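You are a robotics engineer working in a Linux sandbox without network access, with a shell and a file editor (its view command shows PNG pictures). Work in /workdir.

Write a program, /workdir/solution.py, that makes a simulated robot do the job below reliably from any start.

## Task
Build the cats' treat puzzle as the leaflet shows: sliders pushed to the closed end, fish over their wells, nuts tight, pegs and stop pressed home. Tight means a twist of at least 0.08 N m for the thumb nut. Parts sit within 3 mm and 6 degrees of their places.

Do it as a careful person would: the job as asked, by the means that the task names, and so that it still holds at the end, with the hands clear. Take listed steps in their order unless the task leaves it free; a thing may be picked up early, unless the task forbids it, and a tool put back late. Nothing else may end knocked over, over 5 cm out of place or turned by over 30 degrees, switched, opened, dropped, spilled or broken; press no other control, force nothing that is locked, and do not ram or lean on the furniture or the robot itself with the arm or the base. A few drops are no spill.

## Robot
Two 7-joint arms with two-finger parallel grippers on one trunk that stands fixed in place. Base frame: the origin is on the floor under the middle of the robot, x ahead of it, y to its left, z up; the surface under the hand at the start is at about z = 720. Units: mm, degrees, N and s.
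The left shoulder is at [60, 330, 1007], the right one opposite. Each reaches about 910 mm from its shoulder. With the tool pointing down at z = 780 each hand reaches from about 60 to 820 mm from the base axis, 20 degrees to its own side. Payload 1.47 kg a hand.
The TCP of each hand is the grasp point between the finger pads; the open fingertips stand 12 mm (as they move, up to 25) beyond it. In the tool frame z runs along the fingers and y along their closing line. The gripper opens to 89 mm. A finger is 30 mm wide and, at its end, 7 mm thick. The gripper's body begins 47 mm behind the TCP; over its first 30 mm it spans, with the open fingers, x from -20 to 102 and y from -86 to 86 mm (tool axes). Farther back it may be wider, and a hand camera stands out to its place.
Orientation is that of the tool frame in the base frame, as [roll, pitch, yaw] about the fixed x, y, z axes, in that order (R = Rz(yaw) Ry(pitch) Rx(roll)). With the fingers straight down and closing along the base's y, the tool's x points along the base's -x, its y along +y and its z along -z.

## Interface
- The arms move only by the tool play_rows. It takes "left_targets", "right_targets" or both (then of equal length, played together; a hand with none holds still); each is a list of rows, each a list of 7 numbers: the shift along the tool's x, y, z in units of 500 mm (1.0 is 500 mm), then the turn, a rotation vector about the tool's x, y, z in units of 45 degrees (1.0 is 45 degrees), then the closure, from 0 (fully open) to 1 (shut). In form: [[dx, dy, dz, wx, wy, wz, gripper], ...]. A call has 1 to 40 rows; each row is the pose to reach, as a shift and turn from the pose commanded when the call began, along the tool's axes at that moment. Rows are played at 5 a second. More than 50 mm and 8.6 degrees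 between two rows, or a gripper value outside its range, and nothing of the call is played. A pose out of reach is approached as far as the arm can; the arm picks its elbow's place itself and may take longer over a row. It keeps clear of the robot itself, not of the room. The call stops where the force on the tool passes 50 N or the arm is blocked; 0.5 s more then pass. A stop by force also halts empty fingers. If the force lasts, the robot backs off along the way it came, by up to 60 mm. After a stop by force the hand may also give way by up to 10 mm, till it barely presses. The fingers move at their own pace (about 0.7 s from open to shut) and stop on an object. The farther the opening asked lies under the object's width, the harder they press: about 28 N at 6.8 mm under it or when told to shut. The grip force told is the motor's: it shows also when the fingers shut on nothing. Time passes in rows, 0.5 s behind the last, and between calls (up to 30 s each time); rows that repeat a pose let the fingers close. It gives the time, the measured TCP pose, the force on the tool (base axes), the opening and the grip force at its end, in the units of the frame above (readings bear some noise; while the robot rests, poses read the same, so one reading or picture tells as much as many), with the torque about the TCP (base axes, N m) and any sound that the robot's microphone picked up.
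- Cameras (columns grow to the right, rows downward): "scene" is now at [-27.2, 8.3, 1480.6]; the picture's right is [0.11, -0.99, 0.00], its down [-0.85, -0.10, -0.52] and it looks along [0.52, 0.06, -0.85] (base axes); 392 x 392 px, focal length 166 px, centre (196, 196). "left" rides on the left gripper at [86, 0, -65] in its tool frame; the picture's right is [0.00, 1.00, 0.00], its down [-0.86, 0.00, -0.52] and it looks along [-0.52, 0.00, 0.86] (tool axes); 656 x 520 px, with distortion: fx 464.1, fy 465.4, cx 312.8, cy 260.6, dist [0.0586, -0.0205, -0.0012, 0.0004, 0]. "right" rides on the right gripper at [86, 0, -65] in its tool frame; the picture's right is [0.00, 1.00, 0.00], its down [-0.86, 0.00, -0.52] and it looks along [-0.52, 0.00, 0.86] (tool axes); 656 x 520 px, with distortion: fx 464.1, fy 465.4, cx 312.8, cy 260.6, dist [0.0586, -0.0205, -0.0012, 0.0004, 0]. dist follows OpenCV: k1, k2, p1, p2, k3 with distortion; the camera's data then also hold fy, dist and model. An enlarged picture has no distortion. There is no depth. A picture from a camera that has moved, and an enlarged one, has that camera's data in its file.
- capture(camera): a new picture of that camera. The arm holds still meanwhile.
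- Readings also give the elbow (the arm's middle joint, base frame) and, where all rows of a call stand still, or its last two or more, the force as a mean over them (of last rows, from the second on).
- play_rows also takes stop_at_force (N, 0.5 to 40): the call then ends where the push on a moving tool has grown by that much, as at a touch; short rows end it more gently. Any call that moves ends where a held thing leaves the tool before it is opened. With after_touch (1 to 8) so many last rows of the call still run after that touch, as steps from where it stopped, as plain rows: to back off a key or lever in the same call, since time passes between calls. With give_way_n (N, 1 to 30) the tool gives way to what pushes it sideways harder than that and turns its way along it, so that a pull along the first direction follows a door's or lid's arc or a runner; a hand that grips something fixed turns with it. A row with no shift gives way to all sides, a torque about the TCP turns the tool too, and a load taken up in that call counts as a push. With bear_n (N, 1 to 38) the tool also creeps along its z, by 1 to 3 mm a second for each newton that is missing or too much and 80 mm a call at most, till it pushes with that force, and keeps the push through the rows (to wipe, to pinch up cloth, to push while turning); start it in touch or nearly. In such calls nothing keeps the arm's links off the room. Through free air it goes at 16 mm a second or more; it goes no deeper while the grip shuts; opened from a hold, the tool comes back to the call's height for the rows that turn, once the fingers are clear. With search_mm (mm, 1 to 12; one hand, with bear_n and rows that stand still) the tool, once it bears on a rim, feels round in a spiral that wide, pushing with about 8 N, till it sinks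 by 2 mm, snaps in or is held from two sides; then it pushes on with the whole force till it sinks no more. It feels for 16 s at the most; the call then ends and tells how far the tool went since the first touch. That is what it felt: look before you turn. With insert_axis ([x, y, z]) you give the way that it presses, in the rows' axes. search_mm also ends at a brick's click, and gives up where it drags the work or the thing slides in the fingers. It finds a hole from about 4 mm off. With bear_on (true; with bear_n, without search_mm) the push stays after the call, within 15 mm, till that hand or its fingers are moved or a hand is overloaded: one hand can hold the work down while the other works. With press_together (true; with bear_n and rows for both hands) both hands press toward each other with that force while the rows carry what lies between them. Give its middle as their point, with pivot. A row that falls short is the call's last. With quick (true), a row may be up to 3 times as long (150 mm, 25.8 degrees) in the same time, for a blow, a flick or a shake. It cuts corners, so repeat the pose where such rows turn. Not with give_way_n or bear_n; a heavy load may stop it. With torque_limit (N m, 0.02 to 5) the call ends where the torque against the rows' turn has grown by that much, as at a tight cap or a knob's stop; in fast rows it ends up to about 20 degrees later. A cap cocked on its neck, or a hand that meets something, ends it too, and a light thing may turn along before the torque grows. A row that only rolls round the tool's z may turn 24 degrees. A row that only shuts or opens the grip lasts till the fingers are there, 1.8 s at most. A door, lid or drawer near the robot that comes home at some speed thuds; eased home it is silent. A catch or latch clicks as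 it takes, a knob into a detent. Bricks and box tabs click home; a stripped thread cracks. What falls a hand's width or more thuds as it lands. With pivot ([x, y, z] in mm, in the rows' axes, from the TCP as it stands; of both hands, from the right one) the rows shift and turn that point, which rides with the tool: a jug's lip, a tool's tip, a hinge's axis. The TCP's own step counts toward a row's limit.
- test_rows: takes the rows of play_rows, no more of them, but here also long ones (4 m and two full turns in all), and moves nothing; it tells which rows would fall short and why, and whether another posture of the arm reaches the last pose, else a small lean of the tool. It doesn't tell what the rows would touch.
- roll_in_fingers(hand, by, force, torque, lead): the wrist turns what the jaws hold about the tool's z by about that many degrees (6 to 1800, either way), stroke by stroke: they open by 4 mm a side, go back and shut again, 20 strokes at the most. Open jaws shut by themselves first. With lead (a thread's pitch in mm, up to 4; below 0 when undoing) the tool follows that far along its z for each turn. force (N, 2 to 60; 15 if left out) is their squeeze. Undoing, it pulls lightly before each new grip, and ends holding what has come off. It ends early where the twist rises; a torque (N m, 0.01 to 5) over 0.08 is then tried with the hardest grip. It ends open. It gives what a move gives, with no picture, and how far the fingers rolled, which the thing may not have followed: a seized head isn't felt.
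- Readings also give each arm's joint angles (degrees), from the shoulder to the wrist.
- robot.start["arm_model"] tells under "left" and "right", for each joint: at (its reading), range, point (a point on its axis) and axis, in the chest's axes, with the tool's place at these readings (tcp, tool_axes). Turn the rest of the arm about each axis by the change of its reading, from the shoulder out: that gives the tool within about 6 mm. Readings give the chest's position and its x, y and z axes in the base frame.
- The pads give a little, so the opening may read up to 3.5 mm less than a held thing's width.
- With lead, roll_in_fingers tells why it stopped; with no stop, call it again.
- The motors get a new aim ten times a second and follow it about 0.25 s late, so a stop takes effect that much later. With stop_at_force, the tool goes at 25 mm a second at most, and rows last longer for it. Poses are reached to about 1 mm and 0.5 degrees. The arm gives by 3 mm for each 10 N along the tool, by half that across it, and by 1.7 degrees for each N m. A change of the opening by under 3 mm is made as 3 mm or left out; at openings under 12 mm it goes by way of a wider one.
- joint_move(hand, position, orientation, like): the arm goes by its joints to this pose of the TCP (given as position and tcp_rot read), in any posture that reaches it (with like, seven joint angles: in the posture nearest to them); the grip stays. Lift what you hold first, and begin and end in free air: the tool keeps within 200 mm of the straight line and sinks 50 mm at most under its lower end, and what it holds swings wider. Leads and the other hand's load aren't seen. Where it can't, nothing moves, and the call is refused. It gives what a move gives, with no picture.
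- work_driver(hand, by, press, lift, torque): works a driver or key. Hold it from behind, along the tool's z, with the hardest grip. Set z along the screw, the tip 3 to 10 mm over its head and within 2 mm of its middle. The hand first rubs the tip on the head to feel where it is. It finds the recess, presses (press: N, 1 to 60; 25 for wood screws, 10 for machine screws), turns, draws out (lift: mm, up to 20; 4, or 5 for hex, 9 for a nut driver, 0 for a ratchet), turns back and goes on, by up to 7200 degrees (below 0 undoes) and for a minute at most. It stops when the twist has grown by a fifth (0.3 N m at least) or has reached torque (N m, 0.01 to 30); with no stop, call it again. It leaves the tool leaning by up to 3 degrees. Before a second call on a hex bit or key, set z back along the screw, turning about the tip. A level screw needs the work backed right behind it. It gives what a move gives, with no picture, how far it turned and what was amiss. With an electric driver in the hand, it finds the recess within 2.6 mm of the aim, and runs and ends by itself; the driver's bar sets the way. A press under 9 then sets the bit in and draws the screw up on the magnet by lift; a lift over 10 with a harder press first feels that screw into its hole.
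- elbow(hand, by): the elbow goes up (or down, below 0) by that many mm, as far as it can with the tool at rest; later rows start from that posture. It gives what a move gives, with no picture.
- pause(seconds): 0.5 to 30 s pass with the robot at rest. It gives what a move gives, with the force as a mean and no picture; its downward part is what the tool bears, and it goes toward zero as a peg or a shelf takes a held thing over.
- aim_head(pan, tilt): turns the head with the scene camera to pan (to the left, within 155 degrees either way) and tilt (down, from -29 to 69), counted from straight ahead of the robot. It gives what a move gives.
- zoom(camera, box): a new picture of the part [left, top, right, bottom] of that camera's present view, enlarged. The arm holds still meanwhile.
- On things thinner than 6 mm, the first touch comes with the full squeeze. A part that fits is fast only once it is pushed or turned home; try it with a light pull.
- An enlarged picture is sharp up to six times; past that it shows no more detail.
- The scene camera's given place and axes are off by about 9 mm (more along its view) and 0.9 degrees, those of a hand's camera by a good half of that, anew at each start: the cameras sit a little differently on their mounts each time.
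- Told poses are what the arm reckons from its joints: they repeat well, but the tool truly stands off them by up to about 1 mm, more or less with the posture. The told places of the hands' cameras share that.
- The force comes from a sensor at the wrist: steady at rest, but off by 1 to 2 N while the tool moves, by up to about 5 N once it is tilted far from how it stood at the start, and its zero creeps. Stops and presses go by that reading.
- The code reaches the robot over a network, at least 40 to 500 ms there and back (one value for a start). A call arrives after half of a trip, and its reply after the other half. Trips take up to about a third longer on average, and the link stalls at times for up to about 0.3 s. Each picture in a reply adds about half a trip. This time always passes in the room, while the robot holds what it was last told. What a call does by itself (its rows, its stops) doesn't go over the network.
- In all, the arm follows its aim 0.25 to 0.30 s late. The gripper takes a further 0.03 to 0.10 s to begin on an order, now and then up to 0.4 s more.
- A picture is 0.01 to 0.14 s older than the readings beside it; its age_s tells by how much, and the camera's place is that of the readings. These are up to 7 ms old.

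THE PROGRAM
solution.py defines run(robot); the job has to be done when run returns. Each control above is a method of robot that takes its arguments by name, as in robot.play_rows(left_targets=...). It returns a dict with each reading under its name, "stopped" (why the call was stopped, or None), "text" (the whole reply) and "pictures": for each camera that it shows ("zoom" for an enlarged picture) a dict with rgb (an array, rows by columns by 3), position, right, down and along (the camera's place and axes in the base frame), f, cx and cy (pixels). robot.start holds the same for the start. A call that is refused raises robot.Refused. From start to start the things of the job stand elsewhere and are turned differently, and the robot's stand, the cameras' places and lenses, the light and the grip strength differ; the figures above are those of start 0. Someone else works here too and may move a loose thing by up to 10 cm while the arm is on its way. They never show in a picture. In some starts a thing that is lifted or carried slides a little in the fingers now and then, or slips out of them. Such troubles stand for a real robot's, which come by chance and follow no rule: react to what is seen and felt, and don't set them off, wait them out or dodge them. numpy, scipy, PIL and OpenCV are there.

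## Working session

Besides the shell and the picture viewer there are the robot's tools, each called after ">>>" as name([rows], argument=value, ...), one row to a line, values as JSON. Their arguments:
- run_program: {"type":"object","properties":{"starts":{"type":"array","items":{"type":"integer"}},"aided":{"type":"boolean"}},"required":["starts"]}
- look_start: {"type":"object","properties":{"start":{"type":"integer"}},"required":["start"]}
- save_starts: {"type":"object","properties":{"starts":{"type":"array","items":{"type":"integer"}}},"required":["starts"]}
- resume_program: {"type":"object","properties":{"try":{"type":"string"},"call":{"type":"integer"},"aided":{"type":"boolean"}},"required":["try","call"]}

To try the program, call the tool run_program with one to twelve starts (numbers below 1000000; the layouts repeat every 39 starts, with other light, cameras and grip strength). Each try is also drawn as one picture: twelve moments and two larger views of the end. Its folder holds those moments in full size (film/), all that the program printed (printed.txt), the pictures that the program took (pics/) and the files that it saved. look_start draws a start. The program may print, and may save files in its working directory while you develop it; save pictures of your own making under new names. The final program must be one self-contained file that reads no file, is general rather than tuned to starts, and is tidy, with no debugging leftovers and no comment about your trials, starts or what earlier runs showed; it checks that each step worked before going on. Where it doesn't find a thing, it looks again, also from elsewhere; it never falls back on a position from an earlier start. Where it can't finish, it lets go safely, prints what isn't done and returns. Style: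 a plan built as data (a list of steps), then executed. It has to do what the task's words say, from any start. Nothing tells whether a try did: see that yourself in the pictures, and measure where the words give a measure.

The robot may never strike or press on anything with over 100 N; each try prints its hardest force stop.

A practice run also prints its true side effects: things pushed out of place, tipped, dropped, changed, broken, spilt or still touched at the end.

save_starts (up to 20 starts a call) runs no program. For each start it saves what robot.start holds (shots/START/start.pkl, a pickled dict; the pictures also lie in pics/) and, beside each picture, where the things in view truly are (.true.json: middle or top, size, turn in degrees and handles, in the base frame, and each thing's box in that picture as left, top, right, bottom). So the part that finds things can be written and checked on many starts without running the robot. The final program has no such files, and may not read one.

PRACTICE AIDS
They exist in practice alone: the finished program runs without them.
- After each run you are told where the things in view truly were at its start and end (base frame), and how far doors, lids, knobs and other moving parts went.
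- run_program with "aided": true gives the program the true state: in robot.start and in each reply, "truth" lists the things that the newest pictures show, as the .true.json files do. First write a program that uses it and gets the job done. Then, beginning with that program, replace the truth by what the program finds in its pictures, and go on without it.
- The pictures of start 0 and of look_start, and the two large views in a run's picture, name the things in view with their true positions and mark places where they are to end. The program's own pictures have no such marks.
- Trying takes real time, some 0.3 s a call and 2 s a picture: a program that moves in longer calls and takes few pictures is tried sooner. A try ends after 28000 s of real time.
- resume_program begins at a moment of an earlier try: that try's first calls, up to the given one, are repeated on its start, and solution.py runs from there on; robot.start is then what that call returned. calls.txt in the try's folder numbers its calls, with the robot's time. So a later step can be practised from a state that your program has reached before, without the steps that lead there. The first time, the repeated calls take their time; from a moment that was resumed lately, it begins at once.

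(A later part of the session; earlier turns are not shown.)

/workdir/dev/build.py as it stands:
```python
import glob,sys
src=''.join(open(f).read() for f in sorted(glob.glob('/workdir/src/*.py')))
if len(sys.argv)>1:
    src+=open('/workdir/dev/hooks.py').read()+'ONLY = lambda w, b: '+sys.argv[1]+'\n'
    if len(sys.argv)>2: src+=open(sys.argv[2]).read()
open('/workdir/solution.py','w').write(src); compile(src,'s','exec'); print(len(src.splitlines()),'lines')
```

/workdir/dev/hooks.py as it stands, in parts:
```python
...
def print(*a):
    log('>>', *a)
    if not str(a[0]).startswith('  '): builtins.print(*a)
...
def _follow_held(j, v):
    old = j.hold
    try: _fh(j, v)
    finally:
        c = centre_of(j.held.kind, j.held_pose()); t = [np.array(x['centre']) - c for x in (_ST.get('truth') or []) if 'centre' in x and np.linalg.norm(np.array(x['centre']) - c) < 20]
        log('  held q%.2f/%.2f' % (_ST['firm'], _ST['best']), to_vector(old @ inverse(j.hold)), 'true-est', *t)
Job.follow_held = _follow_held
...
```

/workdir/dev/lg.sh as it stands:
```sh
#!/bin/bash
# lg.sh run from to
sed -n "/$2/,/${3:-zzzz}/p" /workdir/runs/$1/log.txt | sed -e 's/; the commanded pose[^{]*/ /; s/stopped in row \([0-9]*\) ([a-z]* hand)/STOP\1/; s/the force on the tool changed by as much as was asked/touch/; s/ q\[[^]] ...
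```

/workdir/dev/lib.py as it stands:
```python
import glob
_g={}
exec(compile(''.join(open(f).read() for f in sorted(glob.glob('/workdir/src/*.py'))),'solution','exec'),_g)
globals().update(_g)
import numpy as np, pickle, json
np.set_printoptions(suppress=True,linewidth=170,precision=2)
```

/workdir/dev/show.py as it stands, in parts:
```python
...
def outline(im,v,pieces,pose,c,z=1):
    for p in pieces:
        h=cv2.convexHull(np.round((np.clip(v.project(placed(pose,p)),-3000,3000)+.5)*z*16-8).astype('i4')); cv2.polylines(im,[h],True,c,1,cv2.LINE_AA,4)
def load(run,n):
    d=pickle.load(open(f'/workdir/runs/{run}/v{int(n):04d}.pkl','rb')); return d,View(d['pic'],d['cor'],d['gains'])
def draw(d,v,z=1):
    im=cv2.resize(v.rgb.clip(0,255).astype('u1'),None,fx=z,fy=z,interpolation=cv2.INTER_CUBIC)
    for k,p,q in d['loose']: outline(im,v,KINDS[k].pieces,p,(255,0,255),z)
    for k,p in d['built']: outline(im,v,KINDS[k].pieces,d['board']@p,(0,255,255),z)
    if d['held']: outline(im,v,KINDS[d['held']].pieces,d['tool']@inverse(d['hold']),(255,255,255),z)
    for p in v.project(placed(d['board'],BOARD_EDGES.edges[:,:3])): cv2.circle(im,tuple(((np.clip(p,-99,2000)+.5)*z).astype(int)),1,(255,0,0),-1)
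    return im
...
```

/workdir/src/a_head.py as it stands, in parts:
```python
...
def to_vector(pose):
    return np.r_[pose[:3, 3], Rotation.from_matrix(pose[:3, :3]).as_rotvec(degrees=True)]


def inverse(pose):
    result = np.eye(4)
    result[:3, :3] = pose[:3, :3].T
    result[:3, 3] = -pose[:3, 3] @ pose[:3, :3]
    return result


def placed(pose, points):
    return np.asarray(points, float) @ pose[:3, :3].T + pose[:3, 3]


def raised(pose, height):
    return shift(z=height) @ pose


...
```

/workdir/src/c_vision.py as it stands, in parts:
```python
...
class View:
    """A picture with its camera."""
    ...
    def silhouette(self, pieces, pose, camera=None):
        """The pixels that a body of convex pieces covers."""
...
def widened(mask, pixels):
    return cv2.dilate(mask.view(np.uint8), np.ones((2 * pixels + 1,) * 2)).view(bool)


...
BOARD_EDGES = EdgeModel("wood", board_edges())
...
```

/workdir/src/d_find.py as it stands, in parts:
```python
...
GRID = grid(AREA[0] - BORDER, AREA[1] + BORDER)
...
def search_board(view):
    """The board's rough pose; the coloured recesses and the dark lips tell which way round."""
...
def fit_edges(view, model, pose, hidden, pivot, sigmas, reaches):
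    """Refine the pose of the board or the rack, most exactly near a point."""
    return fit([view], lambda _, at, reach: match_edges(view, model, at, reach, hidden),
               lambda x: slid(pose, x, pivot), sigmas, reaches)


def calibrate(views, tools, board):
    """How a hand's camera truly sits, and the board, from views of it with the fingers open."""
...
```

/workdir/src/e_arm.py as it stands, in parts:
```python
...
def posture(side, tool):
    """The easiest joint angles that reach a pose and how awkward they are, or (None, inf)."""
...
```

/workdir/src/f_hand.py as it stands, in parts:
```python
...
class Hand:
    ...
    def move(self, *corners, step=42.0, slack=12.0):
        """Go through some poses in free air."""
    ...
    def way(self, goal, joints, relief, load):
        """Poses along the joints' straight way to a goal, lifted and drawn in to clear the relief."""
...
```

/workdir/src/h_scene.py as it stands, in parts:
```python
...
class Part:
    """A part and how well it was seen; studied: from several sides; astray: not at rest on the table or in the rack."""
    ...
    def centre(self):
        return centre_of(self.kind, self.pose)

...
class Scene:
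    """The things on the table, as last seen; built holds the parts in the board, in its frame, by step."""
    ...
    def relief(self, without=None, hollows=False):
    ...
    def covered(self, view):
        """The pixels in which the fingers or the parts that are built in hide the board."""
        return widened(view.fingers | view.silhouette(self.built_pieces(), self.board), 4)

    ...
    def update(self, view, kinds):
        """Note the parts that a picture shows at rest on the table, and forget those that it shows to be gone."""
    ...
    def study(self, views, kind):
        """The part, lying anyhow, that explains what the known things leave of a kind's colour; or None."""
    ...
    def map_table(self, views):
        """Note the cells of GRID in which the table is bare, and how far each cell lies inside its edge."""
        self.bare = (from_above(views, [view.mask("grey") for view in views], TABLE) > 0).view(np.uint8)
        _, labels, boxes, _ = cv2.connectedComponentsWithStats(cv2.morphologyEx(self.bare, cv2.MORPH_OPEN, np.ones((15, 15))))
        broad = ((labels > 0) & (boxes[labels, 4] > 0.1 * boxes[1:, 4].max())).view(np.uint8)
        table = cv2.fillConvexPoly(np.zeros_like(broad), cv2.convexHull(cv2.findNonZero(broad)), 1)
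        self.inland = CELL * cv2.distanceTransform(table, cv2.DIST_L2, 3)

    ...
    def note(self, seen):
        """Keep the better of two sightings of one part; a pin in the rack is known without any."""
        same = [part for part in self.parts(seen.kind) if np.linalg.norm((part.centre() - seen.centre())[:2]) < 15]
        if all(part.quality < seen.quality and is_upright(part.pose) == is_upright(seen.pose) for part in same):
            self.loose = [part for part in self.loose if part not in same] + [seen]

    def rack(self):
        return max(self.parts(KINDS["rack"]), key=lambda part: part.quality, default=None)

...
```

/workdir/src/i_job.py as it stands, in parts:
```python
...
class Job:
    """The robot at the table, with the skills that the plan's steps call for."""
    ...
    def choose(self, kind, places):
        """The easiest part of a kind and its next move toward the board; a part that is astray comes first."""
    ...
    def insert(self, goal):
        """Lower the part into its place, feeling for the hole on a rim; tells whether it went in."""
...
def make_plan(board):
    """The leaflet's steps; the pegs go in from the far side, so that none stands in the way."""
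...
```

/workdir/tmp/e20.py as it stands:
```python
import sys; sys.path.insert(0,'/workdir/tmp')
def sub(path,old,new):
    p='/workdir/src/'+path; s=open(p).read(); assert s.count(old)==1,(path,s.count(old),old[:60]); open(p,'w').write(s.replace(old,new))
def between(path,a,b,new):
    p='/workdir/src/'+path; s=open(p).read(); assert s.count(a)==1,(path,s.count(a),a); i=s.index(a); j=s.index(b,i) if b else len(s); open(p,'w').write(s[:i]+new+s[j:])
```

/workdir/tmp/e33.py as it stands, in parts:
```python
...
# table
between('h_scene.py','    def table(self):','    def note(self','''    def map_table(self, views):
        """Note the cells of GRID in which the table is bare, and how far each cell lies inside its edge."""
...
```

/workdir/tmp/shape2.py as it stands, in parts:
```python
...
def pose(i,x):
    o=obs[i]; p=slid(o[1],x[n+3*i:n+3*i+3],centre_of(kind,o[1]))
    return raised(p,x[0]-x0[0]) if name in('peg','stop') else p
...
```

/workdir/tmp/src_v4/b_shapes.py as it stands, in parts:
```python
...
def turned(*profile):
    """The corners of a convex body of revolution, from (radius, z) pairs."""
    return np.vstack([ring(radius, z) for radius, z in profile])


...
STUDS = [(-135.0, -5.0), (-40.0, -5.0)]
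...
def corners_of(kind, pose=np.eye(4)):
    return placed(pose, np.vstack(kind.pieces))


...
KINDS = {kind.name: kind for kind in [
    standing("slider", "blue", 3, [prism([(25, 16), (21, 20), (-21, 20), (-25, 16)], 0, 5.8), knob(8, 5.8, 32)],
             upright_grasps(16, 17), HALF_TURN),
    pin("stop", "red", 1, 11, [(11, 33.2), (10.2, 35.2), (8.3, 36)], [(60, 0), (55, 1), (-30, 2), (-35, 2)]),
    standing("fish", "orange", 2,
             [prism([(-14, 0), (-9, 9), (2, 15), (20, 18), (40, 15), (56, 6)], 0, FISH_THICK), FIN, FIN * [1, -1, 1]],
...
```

View /workdir/tmp/a.png

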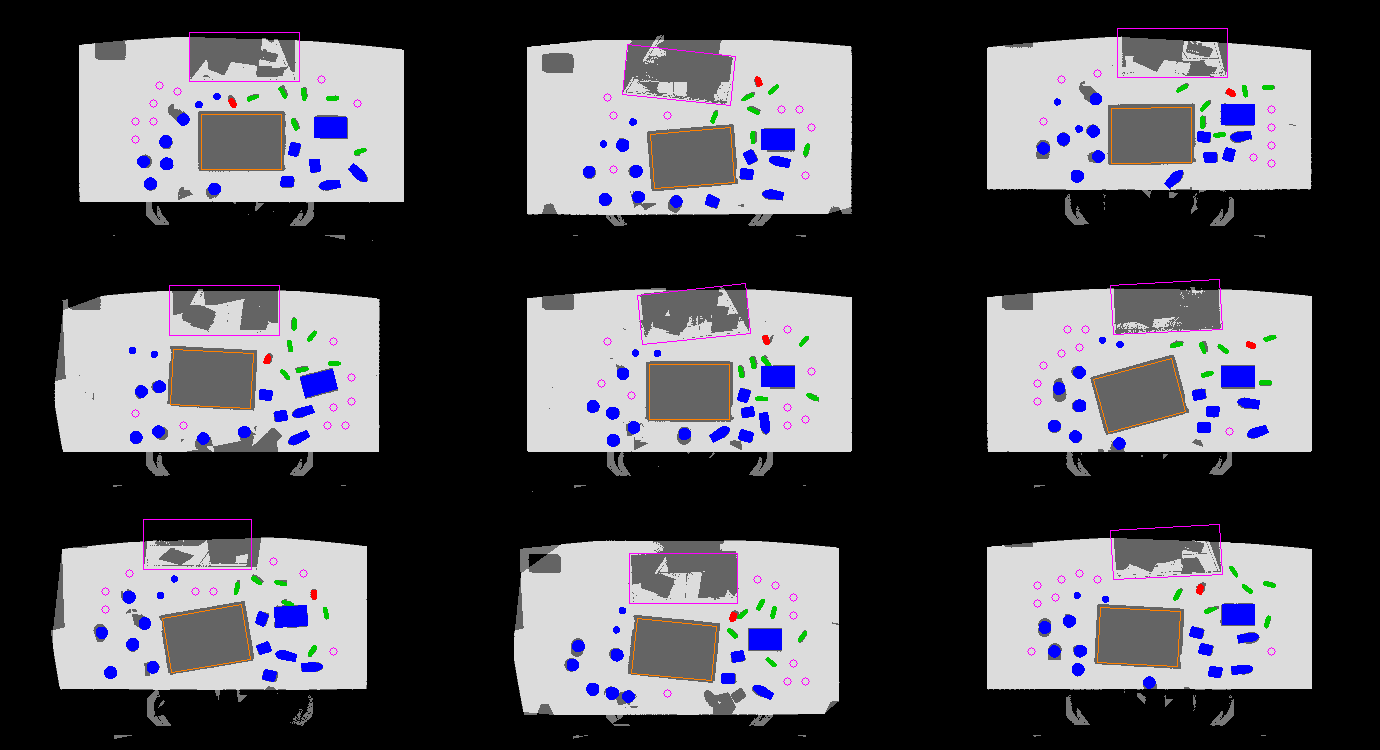

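```bash
cd /workdir/tmp && export OPENBLAS_NUM_THREADS=1; cat > e34.py <<'E'
from e20 import *
sub('h_scene.py','''            self.loose = [part for part in self.loose if part not in same] + [seen]
''','''            self.loose = [part for part in self.loose if part not in same] + [seen]
            radius = np.linalg.norm(corners_of(seen.kind, seen.pose) - seen.centre(), axis=1).max()
            self.bare[np.linalg.norm((GRID - seen.centre())[..., :2], axis=2) < radius + 10] = True
''')
sub('h_scene.py','''"""Note the cells of GRID in which the table is bare, and how far each cell lies inside its edge."""''','''"""Note the cells of GRID that are bare of unknown things, and how far each lies inside the table's edge."""''')
E
python e34.py; cat > t36.py <<'E'
import sys,glob; sys.path.insert(0,'/workdir/dev')
from show import *
def scene_for(run,n):
    fs=sorted(glob.glob(f'/workdir/runs/{run}/v*.pkl')); L=[load(run,f[-8:-4]) for f in fs[:11]]; views=[v for _,v in L[:10]]
    for i in (0,1,2): views[i].pose=views[i].told@L[3][0]['cor']; views[i+5].pose=views[i+5].told@L[8][0]['cor']
    d=load(run,n)[0]; s=Scene(); s.board=d['board']; s.leaflet=d['leaflet']; s.map_table(views)
    for v in views: s.update(v,KINDS.values())
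    s.built={i:Part(KINDS[k],p) for i,(k,p) in enumerate(d['built'])}; s.loose=[Part(KINDS[k],p,q) for k,p,q in d['loose']]
    return s,d,L
if __name__=='__main__':
  import time
  s,d,L=scene_for('016_start45',142)
  views=[load('016_start45',n)[1] for n in (128,135,139,142)]; p=s.study(views,KINDS['stop']); s.note(p)
  class H(Hand):
      def __init__(h,side): h.side=side
  j=Job.__new__(Job); j.scene=s; j.failed=[]; j.doubtful=[]; j.hand=h=H('right'); h.aim=h.pose=d['tool']; h.joints=np.array([10,49,-6,50,-9,74,64.]); h.opening=89; h.asked=50
  step=make_plan(s.board)[3]; t=time.time(); part,move=j.choose(step.kind,step.places); print(move.cost,move.side,move.target,move.goal[:3,3],move.grasp.width,time.time()-t)
  goal=raised(part.pose@move.hold,55); q,_=posture('right',goal)
  for w in h.way(goal,q,s.relief(),np.zeros((0,3)))[::3]: print(w[:3,3],posture('right',w))
  for run in ['016_start44','016_start45','016_start46','015_start4']:
    _,d,L=scene_for(run,sorted(glob.glob(f'/workdir/runs/{run}/v*.pkl'))[11][-8:-4])
    for o in (0,5):
        vs=[View(x['pic'],np.eye(4),x['gains']) for x,_ in L[o:o+3]]; cor,b=calibrate(vs,[x['tool'] for x,_ in L[o:o+3]],search_board(vs[-1]).pose)
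        print(run,'q%.2f'%b.quality,to_vector(inverse(L[o+3][0]['cor'])@cor),b.pose[:2,3])
  for run,n in [('016_start46',599),('016_start46',641),('016_start46',646),('016_start44',722)]:
    s,d,_=scene_for(run,n); v=load(run,n)[1]; hid=s.covered(v)
    if d['held']: hid|=widened(v.silhouette(KINDS[d['held']].pieces,d['tool']@inverse(d['hold'])),8)
    pt=placed(s.board,(20,70,15)); f=fit_edges(v,BOARD_EDGES,s.board,hid,pt,(3,3,.3),(20,10,5,3,2)); print(run,n,f.quality,placed(f.pose,(20,70,15)))
E
python t36.py
```

```text
26.589952035098552 right table [ 731.   -424.41  731.  ] 36 10.339073896408081
[ 711.74 -301.35 1109.66] (array([11.08, 36.9 , -7.52, 44.65, -8.53, 91.04, 60.  ]), np.float64(1.3213200749457943))
[ 719.07 -283.98 1071.2 ] (array([10.64, 40.35, -7.09, 44.21, -4.46, 90.38, 48.  ]), np.float64(1.3859693472543593))
[ 725.67 -266.5  1030.16] (array([10.11, 43.95, -6.29, 44.05, -0.75, 89.19, 36.  ]), np.float64(1.4061489953959594))
[ 731.16 -248.36  985.85] (array([ 6.91, 47.81,  1.14, 43.95, -2.13, 87.55, 26.  ]), np.float64(1.4200909464013804))
016_start44 q0.99 [-0.02  0.    0.03 -0.    0.    0.  ] [520.61 -49.59]
016_start44 q0.99 [-0.03 -0.01  0.01 -0.01  0.01 -0.  ] [518.47 -48.95]
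016_start45 q0.99 [ 0.01 -0.    0.   -0.   -0.    0.  ] [454.67 -12.33]
016_start45 q0.99 [ 0.01  0.    0.07 -0.01 -0.   -0.  ] [455.59 -11.87]
016_start46 q0.98 [ 0.01 -0.    0.02 -0.   -0.    0.  ] [548.7  -8.4]
016_start46 q0.99 [-0.03  0.    0.02 -0.    0.01 -0.  ] [547.18  -7.72]
015_start4 q0.99 [ 0.   -0.    0.04 -0.01 -0.   -0.  ] [572.31  69.54]
015_start4 q0.99 [-0.03 -0.    0.03 -0.01  0.01 -0.  ] [572.5   68.54]
016_start46 599 0.3 [619.72 -26.78 735.  ]
016_start46 641 0.5833333333333334 [620.55 -26.53 735.  ]
016_start46 646 0.8490566037735849 [620.54 -24.59 735.  ]
016_start44 722 0.6 [579.09 -66.69 735.  ]
```

```bash
cd /workdir && python dev/build.py True; python -c "import solution"
```

```text
2162 lines
```

>>> run_program(starts=[48,52,84])

```text
start 48: the program ran to its end; ended at 1483 s after 696 calls; force stops 0; side effects: none; picture: runs/017_start48/film.png
truly, at the start (base frame, mm): puzzle board middle [528.0, 91.0, 744.0], turned 91.0 degrees; blue slider middle [419.0, -190.0, 736.0], turned -116.0 degrees; blue slider middle [493.0, -201.0, 736.0], turned -79.0 degrees; blue slider middle [586.0, -191.0, 736.0], turned -90.0 degrees; teal cup middle [699.0, 225.0, 747.0], turned -28.0 degrees; cup lid middle [416.0, 388.0, 733.0], turned -111.0 degrees; yellow cup middle [361.0, 73.0, 741.0], turned -36.0 degrees; cup lid middle [431.0, 311.0, 733.0], turned -102.0 degrees; pink cup middle [705.0, 98.0, 736.0], turned 73.0 degrees; cup lid middle [531.0, 358.0, 733.0], turned 9.0 degrees; orange fish middle [407.0, -322.0, 725.0], turned -24.0 degrees; orange fish middle [501.0, -360.0, 725.0], turned -117.0 degrees; green peg middle [711.0, -251.0, 728.0], turned -38.0 degrees; green peg middle [709.0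, -75.0, 728.0], turned -70.0 degrees; green peg middle [780.0, -298.0, 728.0], turned 137.0 degrees; green peg middle [689.0, -470.0, 728.0], turned -57.0 degrees
truly, at the end (base frame, mm): puzzle board middle [528.0, 91.0, 744.0], turned 91.0 degrees; blue slider middle [604.0, 73.0, 751.0], turned -89.0 degrees; blue slider middle [606.0, -27.0, 751.0], turned -89.0 degrees; teal cup middle [461.0, -31.0, 762.0], turned -71.0 degrees; cup lid middle [458.0, 111.0, 774.0], turned -124.0 degrees; cup lid middle [461.0, -30.0, 796.0], turned -116.0 degrees; pink cup middle [458.0, 110.0, 751.0], turned 106.0 degrees; cup lid middle [459.0, 38.0, 784.0], turned -35.0 degrees; orange fish middle [532.0, 79.0, 754.0], turned 93.0 degrees; orange fish middle [536.0, -16.0, 754.0], turned 91.0 degrees; green peg middle [501.0, 175.0, 764.0], turned -114.0 degrees; green peg middle [550.0, 224.0, 764.0], turned -123.0 degrees; green peg middle [551.0, 177.0, 764.0], turned -146.0 degrees; green peg middle [451.0, 174.0, 764.0], turned -85.0 degrees; green peg middle [500.0, 222.0, 764.0], turned 89.0 degrees; green peg middle [450.0, 221.0, 764.0], turned -110.0 degrees
The puzzle is built.
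sim 1483 real 5935

start 52: the program ran to its end; ended at 1595 s after 760 calls; force stops 0; side effects: none; picture: runs/017_start52/film.png
truly, at the start (base frame, mm): puzzle board middle [481.0, 113.0, 744.0], turned 91.0 degrees; blue slider middle [358.0, -125.0, 736.0], turned -73.0 degrees; blue slider middle [429.0, -169.0, 736.0], turned -70.0 degrees; blue slider middle [500.0, -138.0, 736.0], turned -108.0 degrees; teal cup middle [465.0, 552.0, 747.0], turned 100.0 degrees; cup lid middle [333.0, 420.0, 733.0], turned -72.0 degrees; yellow cup middle [345.0, 498.0, 741.0], turned 178.0 degrees; cup lid middle [472.0, 456.0, 733.0], turned -73.0 degrees; pink cup middle [443.0, 324.0, 736.0], turned 158.0 degrees; cup lid middle [646.0, 327.0, 733.0], turned 141.0 degrees; orange fish middle [456.0, -359.0, 725.0], turned 64.0 degrees; orange fish middle [394.0, -252.0, 725.0], turned -167.0 degrees; green peg middle [680.0, 56.0, 728.0], turned 42.0 degrees; green peg middle [686.0, -267.0, 728.0], turned -18.0 degrees; green peg middle [530.0, -406.0, 728.0], turned 16.0 degrees; green peg middle [692.0, -63.0, 728.0], turned -115.0 degrees
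truly, at the end (base frame, mm): puzzle board middle [479.0, 115.0, 744.0], turned 89.0 degrees; blue slider middle [554.0, 45.0, 751.0], turned -90.0 degrees; blue slider middle [554.0, 96.0, 751.0], turned -91.0 degrees; blue slider middle [553.0, -5.0, 751.0], turned -90.0 degrees; teal cup middle [408.0, -5.0, 762.0], turned -35.0 degrees; cup lid middle [408.0, 67.0, 784.0], turned -134.0 degrees; yellow cup middle [408.0, 67.0, 756.0], turned 97.0 degrees; cup lid middle [409.0, 137.0, 774.0], turned -90.0 degrees; pink cup middle [409.0, 137.0, 751.0], turned 128.0 degrees; cup lid middle [407.0, -5.0, 796.0], turned 65.0 degrees; orange fish middle [482.0, 8.0, 754.0], turned 90.0 degrees; orange fish middle [482.0, 103.0, 754.0], turned 94.0 degrees; green peg middle [404.0, 201.0, 764.0], turned -166.0 degrees; green peg middle [504.0, 200.0, 764.0], turned -138.0 degrees; green peg middle [505.0, 247.0, 764.0], turned -135.0 degrees; green peg middle [455.0, 247.0, 764.0], turned -128.0 degrees
nut 2 tight: the nut is not in its place
The puzzle is built.
sim 1594 real 6585

start 84: the program ran to its end; ended at 1348 s after 626 calls; force stops 0; side effects: none; picture: runs/017_start84/film.png
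truly, at the start (base frame, mm): puzzle board middle [455.0, -12.0, 744.0], turned -85.0 degrees; blue slider middle [283.0, -90.0, 736.0], turned -111.0 degrees; blue slider middle [390.0, -225.0, 736.0], turned -94.0 degrees; blue slider middle [460.0, -242.0, 736.0], turned -152.0 degrees; teal cup middle [300.0, 201.0, 747.0], turned -17.0 degrees; cup lid middle [292.0, 338.0, 733.0], turned -37.0 degrees; yellow cup middle [284.0, 52.0, 741.0], turned 125.0 degrees; cup lid middle [402.0, 212.0, 733.0], turned -61.0 degrees; pink cup middle [401.0, 402.0, 736.0], turned -44.0 degrees; cup lid middle [508.0, 268.0, 733.0], turned -128.0 degrees; orange fish middle [310.0, -334.0, 725.0], turned -98.0 degrees; orange fish middle [443.0, -360.0, 725.0], turned -102.0 degrees; green peg middle [538.0, -255.0, 728.0], turned -178.0 degrees; green peg middle [730.0, -337.0, 728.0], turned -49.0 degrees; green peg middle [698.0, -233.0, 728.0], turned -65.0 degrees; green peg middle [646.0, -255.0, 728.0], turned -116.0 degrees
truly, at the end (base frame, mm): puzzle board middle [455.0, -11.0, 744.0], turned -85.0 degrees; blue slider middle [374.0, 52.0, 751.0], turned -85.0 degrees; blue slider middle [371.0, 102.0, 751.0], turned -85.0 degrees; blue slider middle [379.0, 2.0, 751.0], turned -85.0 degrees; teal cup middle [514.0, 114.0, 762.0], turned -42.0 degrees; cup lid middle [527.0, -26.0, 774.0], turned -41.0 degrees; yellow cup middle [521.0, 45.0, 756.0], turned 70.0 degrees; cup lid middle [515.0, 115.0, 796.0], turned -71.0 degrees; pink cup middle [526.0, -25.0, 751.0], turned -129.0 degrees; cup lid middle [521.0, 46.0, 784.0], turned -169.0 degrees; orange fish middle [441.0, 95.0, 754.0], turned -85.0 degrees; orange fish middle [448.0, 0.0, 754.0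], turned -86.0 degrees; red stop middle [389.0, -124.0, 745.0], turned 128.0 degrees; thumb nut middle [446.0, 28.0, 768.0], turned 145.0 degrees; thumb nut middle [438.0, 123.0, 768.0], turned -118.0 degrees; peg rack middle [530.0, -355.0, 727.0], turned -90.0 degrees
The puzzle is built.
sim 1348 real 5662
```

```bash
cd /workdir && for s in 52; do grep -E "^==|^>>|^ choose|^  study|^  inserted|^  pressed|^  sighting" runs/017_start$s/log.txt | cut -c1-140 | sed -e 's/ true \[\]//' -e 's/true-est//' | sed -n '/== fish 1/,/== peg 2/p'; done; W=250 dev/lg.sh 017_start52 '== nut 2' '== peg 1' | grep -v "feel servo" | head -70
```

```text
== fish 1 over its well t=382 real=1289
 choose fish [ 454.5 -358.2  725. ] q0.65 right board cost 3.0 lean 0 goal [489.6 -20.6 749. ] tilt 0>0 w36
  inserted True above -0.5 off [0. 0.]
  sighting [ 0.3 -0.  -0.4 -0.   0.  -0.2] q0.81 shown 1.00 col 0.96
== fish 2 over its well t=412 real=1393
 choose fish [ 392.3 -252.3  725. ] q0.54 left board cost 3.4 lean 0 goal [486.3  71.9 749. ] tilt 0>0 w36
  study fish [222, 225, 228] [ 392.7 -251.6  725. ] tilt 0 astray False q [0.78, 0.13, 0.78] board [-363.    90.3    5. ]
 choose fish [ 392.7 -251.6  725. ] q1.20 left board cost 3.4 lean 0 goal [486.3  71.9 749. ] tilt 0>0 w36
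  inserted True above 0.7 off [-0.9  0.5]
  sighting [-0.3  0.3  0.1 -0.  -0.  -0.4] q0.81 shown 1.00 col 0.95
== nut 1 tight t=477 real=1617
 choose nut [660.6 120.5 728. ] q0.78 left board cost 3.5 lean 0 goal [489.6 -19.8 760. ] tilt 0>0 w24
  inserted True above 6.4 off [-0. -0.]
  sighting [ 0.   0.7  3.5  0.  -0.   0. ] q0.95 shown 1.00 col 0.66
  sighting [-0.2  0.8  1.2 -0.  -0.  -0. ] q0.94 shown 1.00 col 0.64
  sighting [ 0.2  0.3  0.5 -0.   0.   0. ] q0.94 shown 1.00 col 0.92
== nut 2 tight t=649 real=2514
 choose nut [755.4 446.7 728. ] q0.64 left board cost 4.1 lean 0 goal [487.1  73.6 760. ] tilt 0>0 w24
  inserted True above 7.9 off [-2.3  0.8]
  sighting None q0.35 shown 0.69 col 0.03
  sighting None q0.25 shown 1.00 col 0.25
  sighting None q0.36 shown 1.00 col 0.27
  study nut [340, 343, 346, 349] [470.8  63.  764. ] tilt 41 astray True q [0.13, 0.78, 0.74, 0.02] board [-53.3   8.5  44. ]
>> nut 2 tight: the nut is not in its place
 choose nut [470.8  63.  764. ] q1.20 left anyhow cost 10.3 lean 41 goal [ 455.3 -134.   722. ] tilt 41>9 w26
  study nut [371, 374, 377, 380] [ 455.4 -133.   728. ] tilt 0 astray False q [0.74, 0.02, 0.86, 0.82] board [-249.4   22.6    8. ]
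 choose nut [ 455.4 -133.   728. ] q1.20 left board cost 3.6 lean 0 goal [484.4  76.2 760. ] tilt 0>0 w24
  inserted True above 6.3 off [0.3 0.3]
  sighting [ 0.3 -0.4  3.6  0.   0.  -0. ] q0.90 shown 1.00 col 0.65
  sighting [ 0.3 -0.4  1.1  0.   0.  -0. ] q0.88 shown 1.00 col 0.63
  sighting [-1.1 -0.2  0.2 -0.   0.  -0. ] q0.90 shown 1.00 col 0.83
== peg 1 pressed home t=1014 real=4134
 choose peg [691.2 -63.9 727.7] q1.03 right board cost 2.3 lean 60 goal [505.3 249.4 744. ] tilt 91>0 w16
  inserted True above 1.6 off [0.9 0.5]
  pressed 15.0 
  sighting [ 0.4 -0.3 -0.3 -1.6 -0.9  0. ] q0.91 shown 1.00 col 0.53
  sighting [ 0.4  0.1  0.5 -0.6 -4.2  0. ] q0.89 shown 1.00 col 0.81
  pressed 44.0 snap
  sighting [ 0.2 -0.2 -0.1 -1.3 -2.8 -0. ] q0.93 shown 1.00 col 0.78
== peg 2 pressed home t=1090 real=4460
== nut 2 tight t=649 real=2514
choose nut [755.4 446.7 728. ] q0.64 left board cost 4.1 lean 0 goal [487.1  73.6 760. ] tilt 0>0 w24
#276 t657 play l n34  p[754.7,448.4,803.7] f[-0.3,-0.3,0.1] w37.8   
#277 capture left
seen q0.71 [-0.9 -0.8  0. ] turn 0.0
#278 t659 play l n1  p[754.4,446.4,775.0] f[-0.2,-0.5,-0.1] w37.8   
#279 t662 play l n6 {'F': 8} p[754.4,446.3,749.0] f[-0.3,-0.5,0.1] w37.8   
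#280 t663 play l n1  p[754.5,446.3,749.1] f[-0.2,-0.4,0.1] w25.0   
#281 t665 play l n3  p[754.2,446.3,802.3] f[0.1,-0.4,0.1] w25.0   
#283 t669 play l n15  p[486.4,74.2,826.1] f[-0.2,0.1,-0.1] w24.3   
#284 t671 play l n1  p[486.3,73.8,820.2] f[-0.1,-0.3,0.2] w24.3   
#285 capture left
held q0.78/0.78 [-0.6  0.1  1.1 -0.   0.2 -0. ] true-est
edges wood q0.27 [-0.8  1.   0. ] yaw 0.26
#287 t675 play l n14  p[461.8,123.4,1080.3] f[0.0,-0.4,0.4] w24.3   
#288 capture left
edges wood q0.97 [-4.3  1.8  0. ] yaw 2.24
#290 t679 play l n14  p[487.2,72.3,824.7] f[-0.2,-0.6,0.2] w24.3   
#291 t680 play l n1  p[486.8,73.9,818.8] f[-0.2,-0.3,0.2] w24.3   
#292 capture left
held q0.79/0.79 [ 0.1  0.3  0.1 -0.   0.1 -0. ] true-est
edges wood q0.50 [0.5 0.9 0. ] yaw 0.32
#293 t682 play l n1  p[486.8,73.8,802.3] f[-0.4,-0.5,0.1] w24.3   
#294 t683 play l n13 {'F': 4.0} p[486.5,74.4,794.9] f[-0.5,-0.8,0.2] w24.0  STOP6: touch 
#295 t684 play l n2  p[485.6,71.4,801.8] f[-0.3,-0.4,0.2] w24.0   
#296 t686 play l n12 {'F': 4.0} p[486.2,71.3,797.9] f[-0.2,-0.1,0.7] w24.0  STOP5: touch 
#297 t687 play l n2  p[486.8,74.5,804.6] f[0.0,-0.5,-0.1] w24.0   
#298 t689 play l n14 {'F': 4.0} p[486.9,74.5,798.0] f[-0.4,-0.2,0.7] w24.0  STOP6: touch 
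#299 t690 play l n2  p[486.9,73.3,804.8] f[-0.4,-0.4,0.2] w24.0   
#300 t692 play l n14 {'F': 4.0} p[486.7,73.8,797.8] f[-0.3,-0.3,0.4] w24.0  STOP7: touch 
#301 t693 play l n2  p[487.6,73.9,805.2] f[-0.2,-0.4,0.0] w24.0   
#302 t695 play l n14 {'F': 4.0} p[487.9,74.0,797.8] f[-0.2,-0.2,0.8] w24.0  STOP7: touch 
#303 t696 play l n2  p[488.4,74.6,805.4] f[-0.2,-0.3,0.1] w24.0   
#304 t698 play l n14 {'F': 4.0} p[488.3,74.9,797.8] f[-0.4,-0.1,0.7] w24.0  STOP7: touch 
#305 t699 play l n2  p[487.9,76.1,804.7] f[-0.3,-0.5,0.1] w24.0   
#306 t701 play l n14 {'F': 4.0} p[487.5,76.0,798.0] f[-0.2,-0.4,0.3] w24.0  STOP7: touch 
#307 t702 play l n2  p[485.8,75.8,804.5] f[-0.4,-0.3,0.3] w24.0   
#308 t704 play l n14 {'F': 4.0} p[485.4,75.4,796.7] f[-0.4,-0.4,0.4] w23.7  STOP7: touch 
#309 t706 play l n2  p[485.9,73.8,803.7] f[0.0,-0.7,0.3] w23.7   
#310 t707 play l n13 {'F': 4.0} p[485.5,73.7,796.9] f[-0.2,-0.5,0.1] w23.7  STOP6: touch 
#311 t708 play l n2  p[486.9,71.4,804.0] f[-0.4,-0.2,0.1] w23.7   
#312 t710 play l n13 {'F': 4.0} p[486.9,71.8,797.4] f[-0.2,-0.2,0.4] w23.7  STOP6: touch 
#313 t711 play l n2  p[487.7,71.9,804.3] f[-0.4,-0.5,0.0] w23.7   
#314 t713 play l n14 {'F': 4.0} p[487.9,71.9,797.6] f[-0.1,-0.6,0.2] w23.7  STOP6: touch 
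#315 t714 play l n2  p[489.2,73.3,804.5] f[-0.2,-0.4,0.0] w23.7   
#316 t716 play l n14 {'F': 4.0} p[489.5,73.2,797.7] f[-0.4,-0.2,0.6] w23.7  STOP6: touch 
#317 t717 play l n2  p[489.1,74.6,804.1] f[-0.3,-0.4,0.0] w23.7   
#318 t719 play l n14 {'F': 4.0} p[489.6,74.2,797.7] f[-0.3,-0.3,0.3] w23.7  STOP6: touch 
#319 t720 play l n2  p[489.2,76.5,804.7] f[-0.2,-0.5,0.1] w23.7   
#320 t722 play l n14 {'F': 4.0} p[489.4,76.0,797.8] f[0.0,-0.3,0.2] w23.7  STOP6: touch 
#321 t723 play l n2  p[488.0,77.1,804.5] f[0.0,-0.7,0.1] w23.7   
#322 t725 play l n14 {'F': 4.0} p[487.7,76.6,797.9] f[-0.3,-0.2,0.8] w23.7  STOP6: touch 
#323 t726 play l n2  p[486.6,76.7,804.8] f[-0.1,-0.3,0.1] w23.7   
#324 t728 play l n14 {'F': 4.0} p[485.8,76.7,797.7] f[0.1,-0.3,0.6] w23.7  STOP6: touch 
#325 t729 play l n2  p[484.8,75.7,804.5] f[-0.1,-0.5,0.2] w23.7   
#326 t731 play l n14 {'F': 4.0} p[484.6,75.4,795.9] f[-1.3,-0.3,0.4] w23.0  STOP7: touch 
inserted True above 7.9 off [-2.3  0.8]
#327 t750 roll l n0 {'by': 1800,'force': 15,'torque': 0.15,'lead': 1.0} p[479.4,74.8,799.1] f[-0.2,-0.4,0.6] w0.0  the grip shut on nothing {'fingers rolled': 120.0,'strokes': 2}
#328 capture left
edges wood q0.34 [-3.   1.8  0. ] yaw -0.69
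sighting None q0.35 shown 0.69 col 0.03
#329 t752 play l n1  p[479.5,74.8,799.1] f[-0.3,-0.5,0.4] w33.9   
#330 t753 play l n3  p[479.1,75.2,854.1] f[-0.3,-0.3,0.1] w33.9   
#331 capture left
edges wood q0.56 [-2.9  2.3  0. ] yaw -0.63
sighting None q0.25 shown 1.00 col 0.25
#333 t756 play l n9  p[460.3,126.5,1080.1] f[-0.3,-0.4,0.5] w88.3   
#334 capture left
edges wood q0.98 [-1.8  0.3  0. ] yaw 1.67
#336 t758 play l n5  p[469.3,85.8,952.9] f[0.1,-0.7,0.4] w88.3   
```

View /workdir/runs/017_start52/film.png

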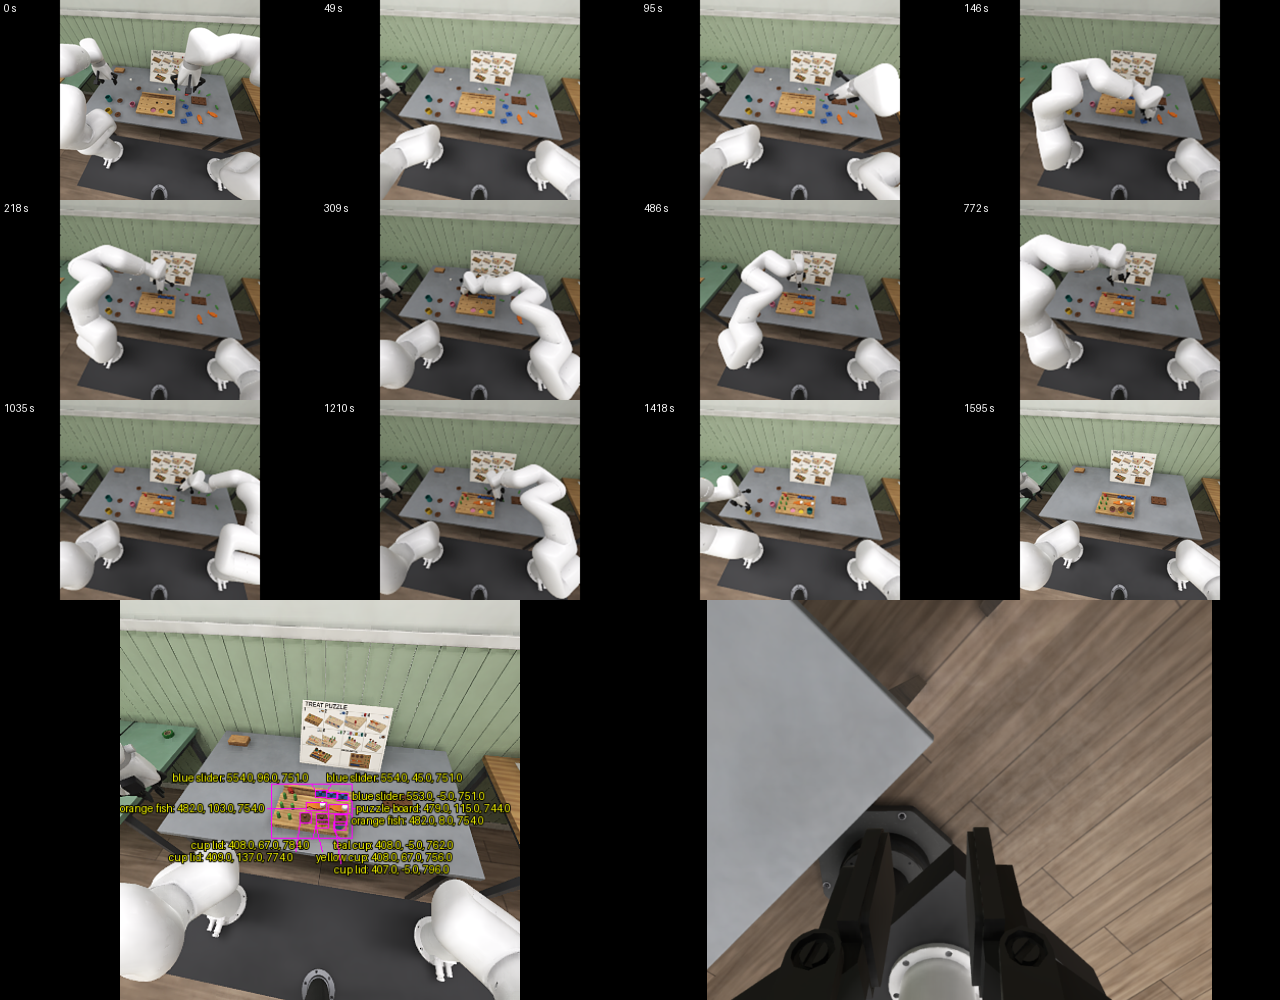

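```bash
cd /workdir && export OPENBLAS_NUM_THREADS=1; W=200 dev/lg.sh 017_start52 '== nut 2' '== peg 1' | grep -v "feel servo" | tail -n +88 | cut -c1-200; cat > tmp/t37.py <<'E'
import sys; sys.path.insert(0,'/workdir/dev')
from show import *
out,run=sys.argv[1:3]; ims=[]
for n in sys.argv[3:]:
    d,v=load(run,n); im=draw(d,v,1)
    for s in STUDS: outline(im,v,[turned((3,39),(3,49))+[*s,0]],d['board'],(0,255,0),1)
    cv2.putText(im,f"{n} {d['caller'][-1]}",(4,16),0,.55,(255,0,0),2); ims.append(im)
cv2.imwrite(out,np.hstack(ims)[...,::-1])
E
python tmp/t37.py tmp/a.png 017_start52 285 292 331
```

```text
choose nut [470.8  63.  764. ] q1.20 left anyhow cost 10.3 lean 41 goal [ 455.3 -134.   722. ] tilt 41>9 w26
#356 t796 play l n40  p[494.2,165.6,882.0] f[-0.3,-0.7,0.4] w35.8   
#357 t798 play l n8  p[461.2,57.9,839.0] f[-0.1,-0.4,0.4] w35.8   
#358 t799 play l n1  p[461.9,57.8,809.6] f[-0.2,-0.9,0.1] w35.8   
#359 t801 play l n6 {'F': 8} p[461.6,58.4,783.6] f[-0.1,-0.5,0.2] w35.8   
#360 t802 play l n1  p[461.2,57.9,784.0] f[-0.4,-0.8,0.6] w23.0   
#361 t803 play l n3  p[461.4,58.7,850.0] f[-0.2,-0.5,0.1] w23.0   
#363 t812 play l n40  p[483.9,-89.3,843.2] f[0.0,-0.7,-0.5] w23.0   
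#364 t815 play l n8  p[450.6,-140.2,834.6] f[0.0,-1.2,-0.4] w23.0   
#365 t816 play l n3  p[451.2,-140.1,773.8] f[-0.4,-0.9,0.0] w23.0   
#366 t818 play l n8 {'F': 3} p[451.4,-140.2,750.9] f[-0.2,-1.0,0.4] w23.0  STOP8: touch 
#367 t819 play l n1  p[451.4,-140.2,750.8] f[-0.4,-1.0,0.1] w36.5   
#368 t821 play l n3  p[451.1,-139.1,805.4] f[0.0,-1.1,-0.2] w36.5   
#370 t827 play l n27  p[442.1,-119.6,935.4] f[-0.4,-0.9,0.5] w89.0   
#371 capture left
#373 t829 play l n5  p[378.8,-44.2,907.7] f[0.3,-0.2,0.8] w89.0   
#374 capture left
#376 t835 play l n23  p[425.9,-183.5,945.9] f[-0.1,-0.4,0.0] w89.0   
#377 capture left
#379 t841 play l n25  p[510.3,-123.8,946.0] f[-0.3,-0.7,0.4] w89.0   
#380 capture left
study nut [371,374,377,380] [ 455.4 -133.   728. ] tilt 0 astray False q [0.74,0.02,0.86,0.82] board [-249.4   22.6    8. ] true []
choose nut [ 455.4 -133.   728. ] q1.20 left board cost 3.6 lean 0 goal [484.4  76.2 760. ] tilt 0>0 w24
#382 t847 play l n5  p[455.6,-132.8,804.8] f[-0.1,-0.4,0.1] w38.4   
#383 capture left
seen q0.89 [-1.  -0.9  0. ] turn 0.0
#384 t848 play l n1  p[453.9,-133.6,773.8] f[-0.1,-0.4,-0.2] w38.4   
#385 t850 play l n5 {'F': 8} p[454.2,-133.8,749.2] f[-0.1,-0.5,0.2] w38.4   
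#386 t851 play l n1  p[454.2,-133.8,749.3] f[-0.2,-0.4,0.4] w24.3   
#387 t853 play l n3  p[454.5,-133.8,803.4] f[-0.1,-0.5,-0.1] w24.3   
#389 t855 play l n8  p[484.2,75.6,835.2] f[-0.3,-0.8,0.0] w24.3   
#390 t856 play l n1  p[484.4,76.5,820.5] f[-0.1,-0.6,0.0] w24.3   
#391 capture left
held q0.78/0.78 [ 0.  -0.1  0.4 -0.   0.2 -0. ] true-est
edges wood q0.70 [-0.5 -1.2  0. ] yaw -0.14
#392 t857 play l n1  p[483.8,74.7,802.3] f[-0.1,-0.7,0.0] w24.3   
#393 t859 play l n12 {'F': 4.0} p[483.9,75.1,795.2] f[-0.3,-0.5,0.4] w24.3  STOP5: touch 
inserted True above 6.3 off [0.3 0.3]
#394 t922 roll l n0 {'by': 1800,'force': 15,'torque': 0.15,'lead': 1.0} p[484.1,75.3,791.1] f[0.0,-0.4,0.1] w36.8   {'fingers rolled': 1200.0,'strokes': 7}
#395 capture left
edges wood q0.42 [0.2 0.4 0. ] yaw 0.06
sighting [ 0.3 -0.4  3.6  0.   0.  -0. ] q0.90 shown 1.00 col 0.65
#396 t982 roll l n0 {'by': 1800,'force': 15,'torque': 0.15,'lead': 1.0} p[483.6,75.8,789.5] f[-0.2,-0.5,0.2] w36.5   {'fingers rolled': 900.0,'strokes': 6}
#397 capture left
edges wood q0.41 [ 0.1 -0.2  0. ] yaw 0.01
sighting [ 0.3 -0.4  1.1  0.   0.  -0. ] q0.88 shown 1.00 col 0.63
#398 t1012 roll l n0 {'by': 1800,'force': 15,'torque': 0.15,'lead': 1.0} p[484.0,75.9,790.0] f[-0.2,-0.4,0.1] w35.5  the twist at the wrist rose to the torque asked for {'fingers rolled': 62.0,'stroke
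#399 t1013 play l n1  p[484.0,75.9,790.0] f[-0.3,-0.5,0.0] w35.5   
#400 t1014 play l n3  p[483.8,75.6,845.2] f[-0.4,-0.7,0.1] w35.5   
#401 capture left
edges wood q0.64 [0.6 2.4 0. ] yaw 0.23
sighting [-1.1 -0.2  0.2 -0.   0.  -0. ] q0.90 shown 1.00 col 0.83
== peg 1 pressed home t=1014 real=4134
```

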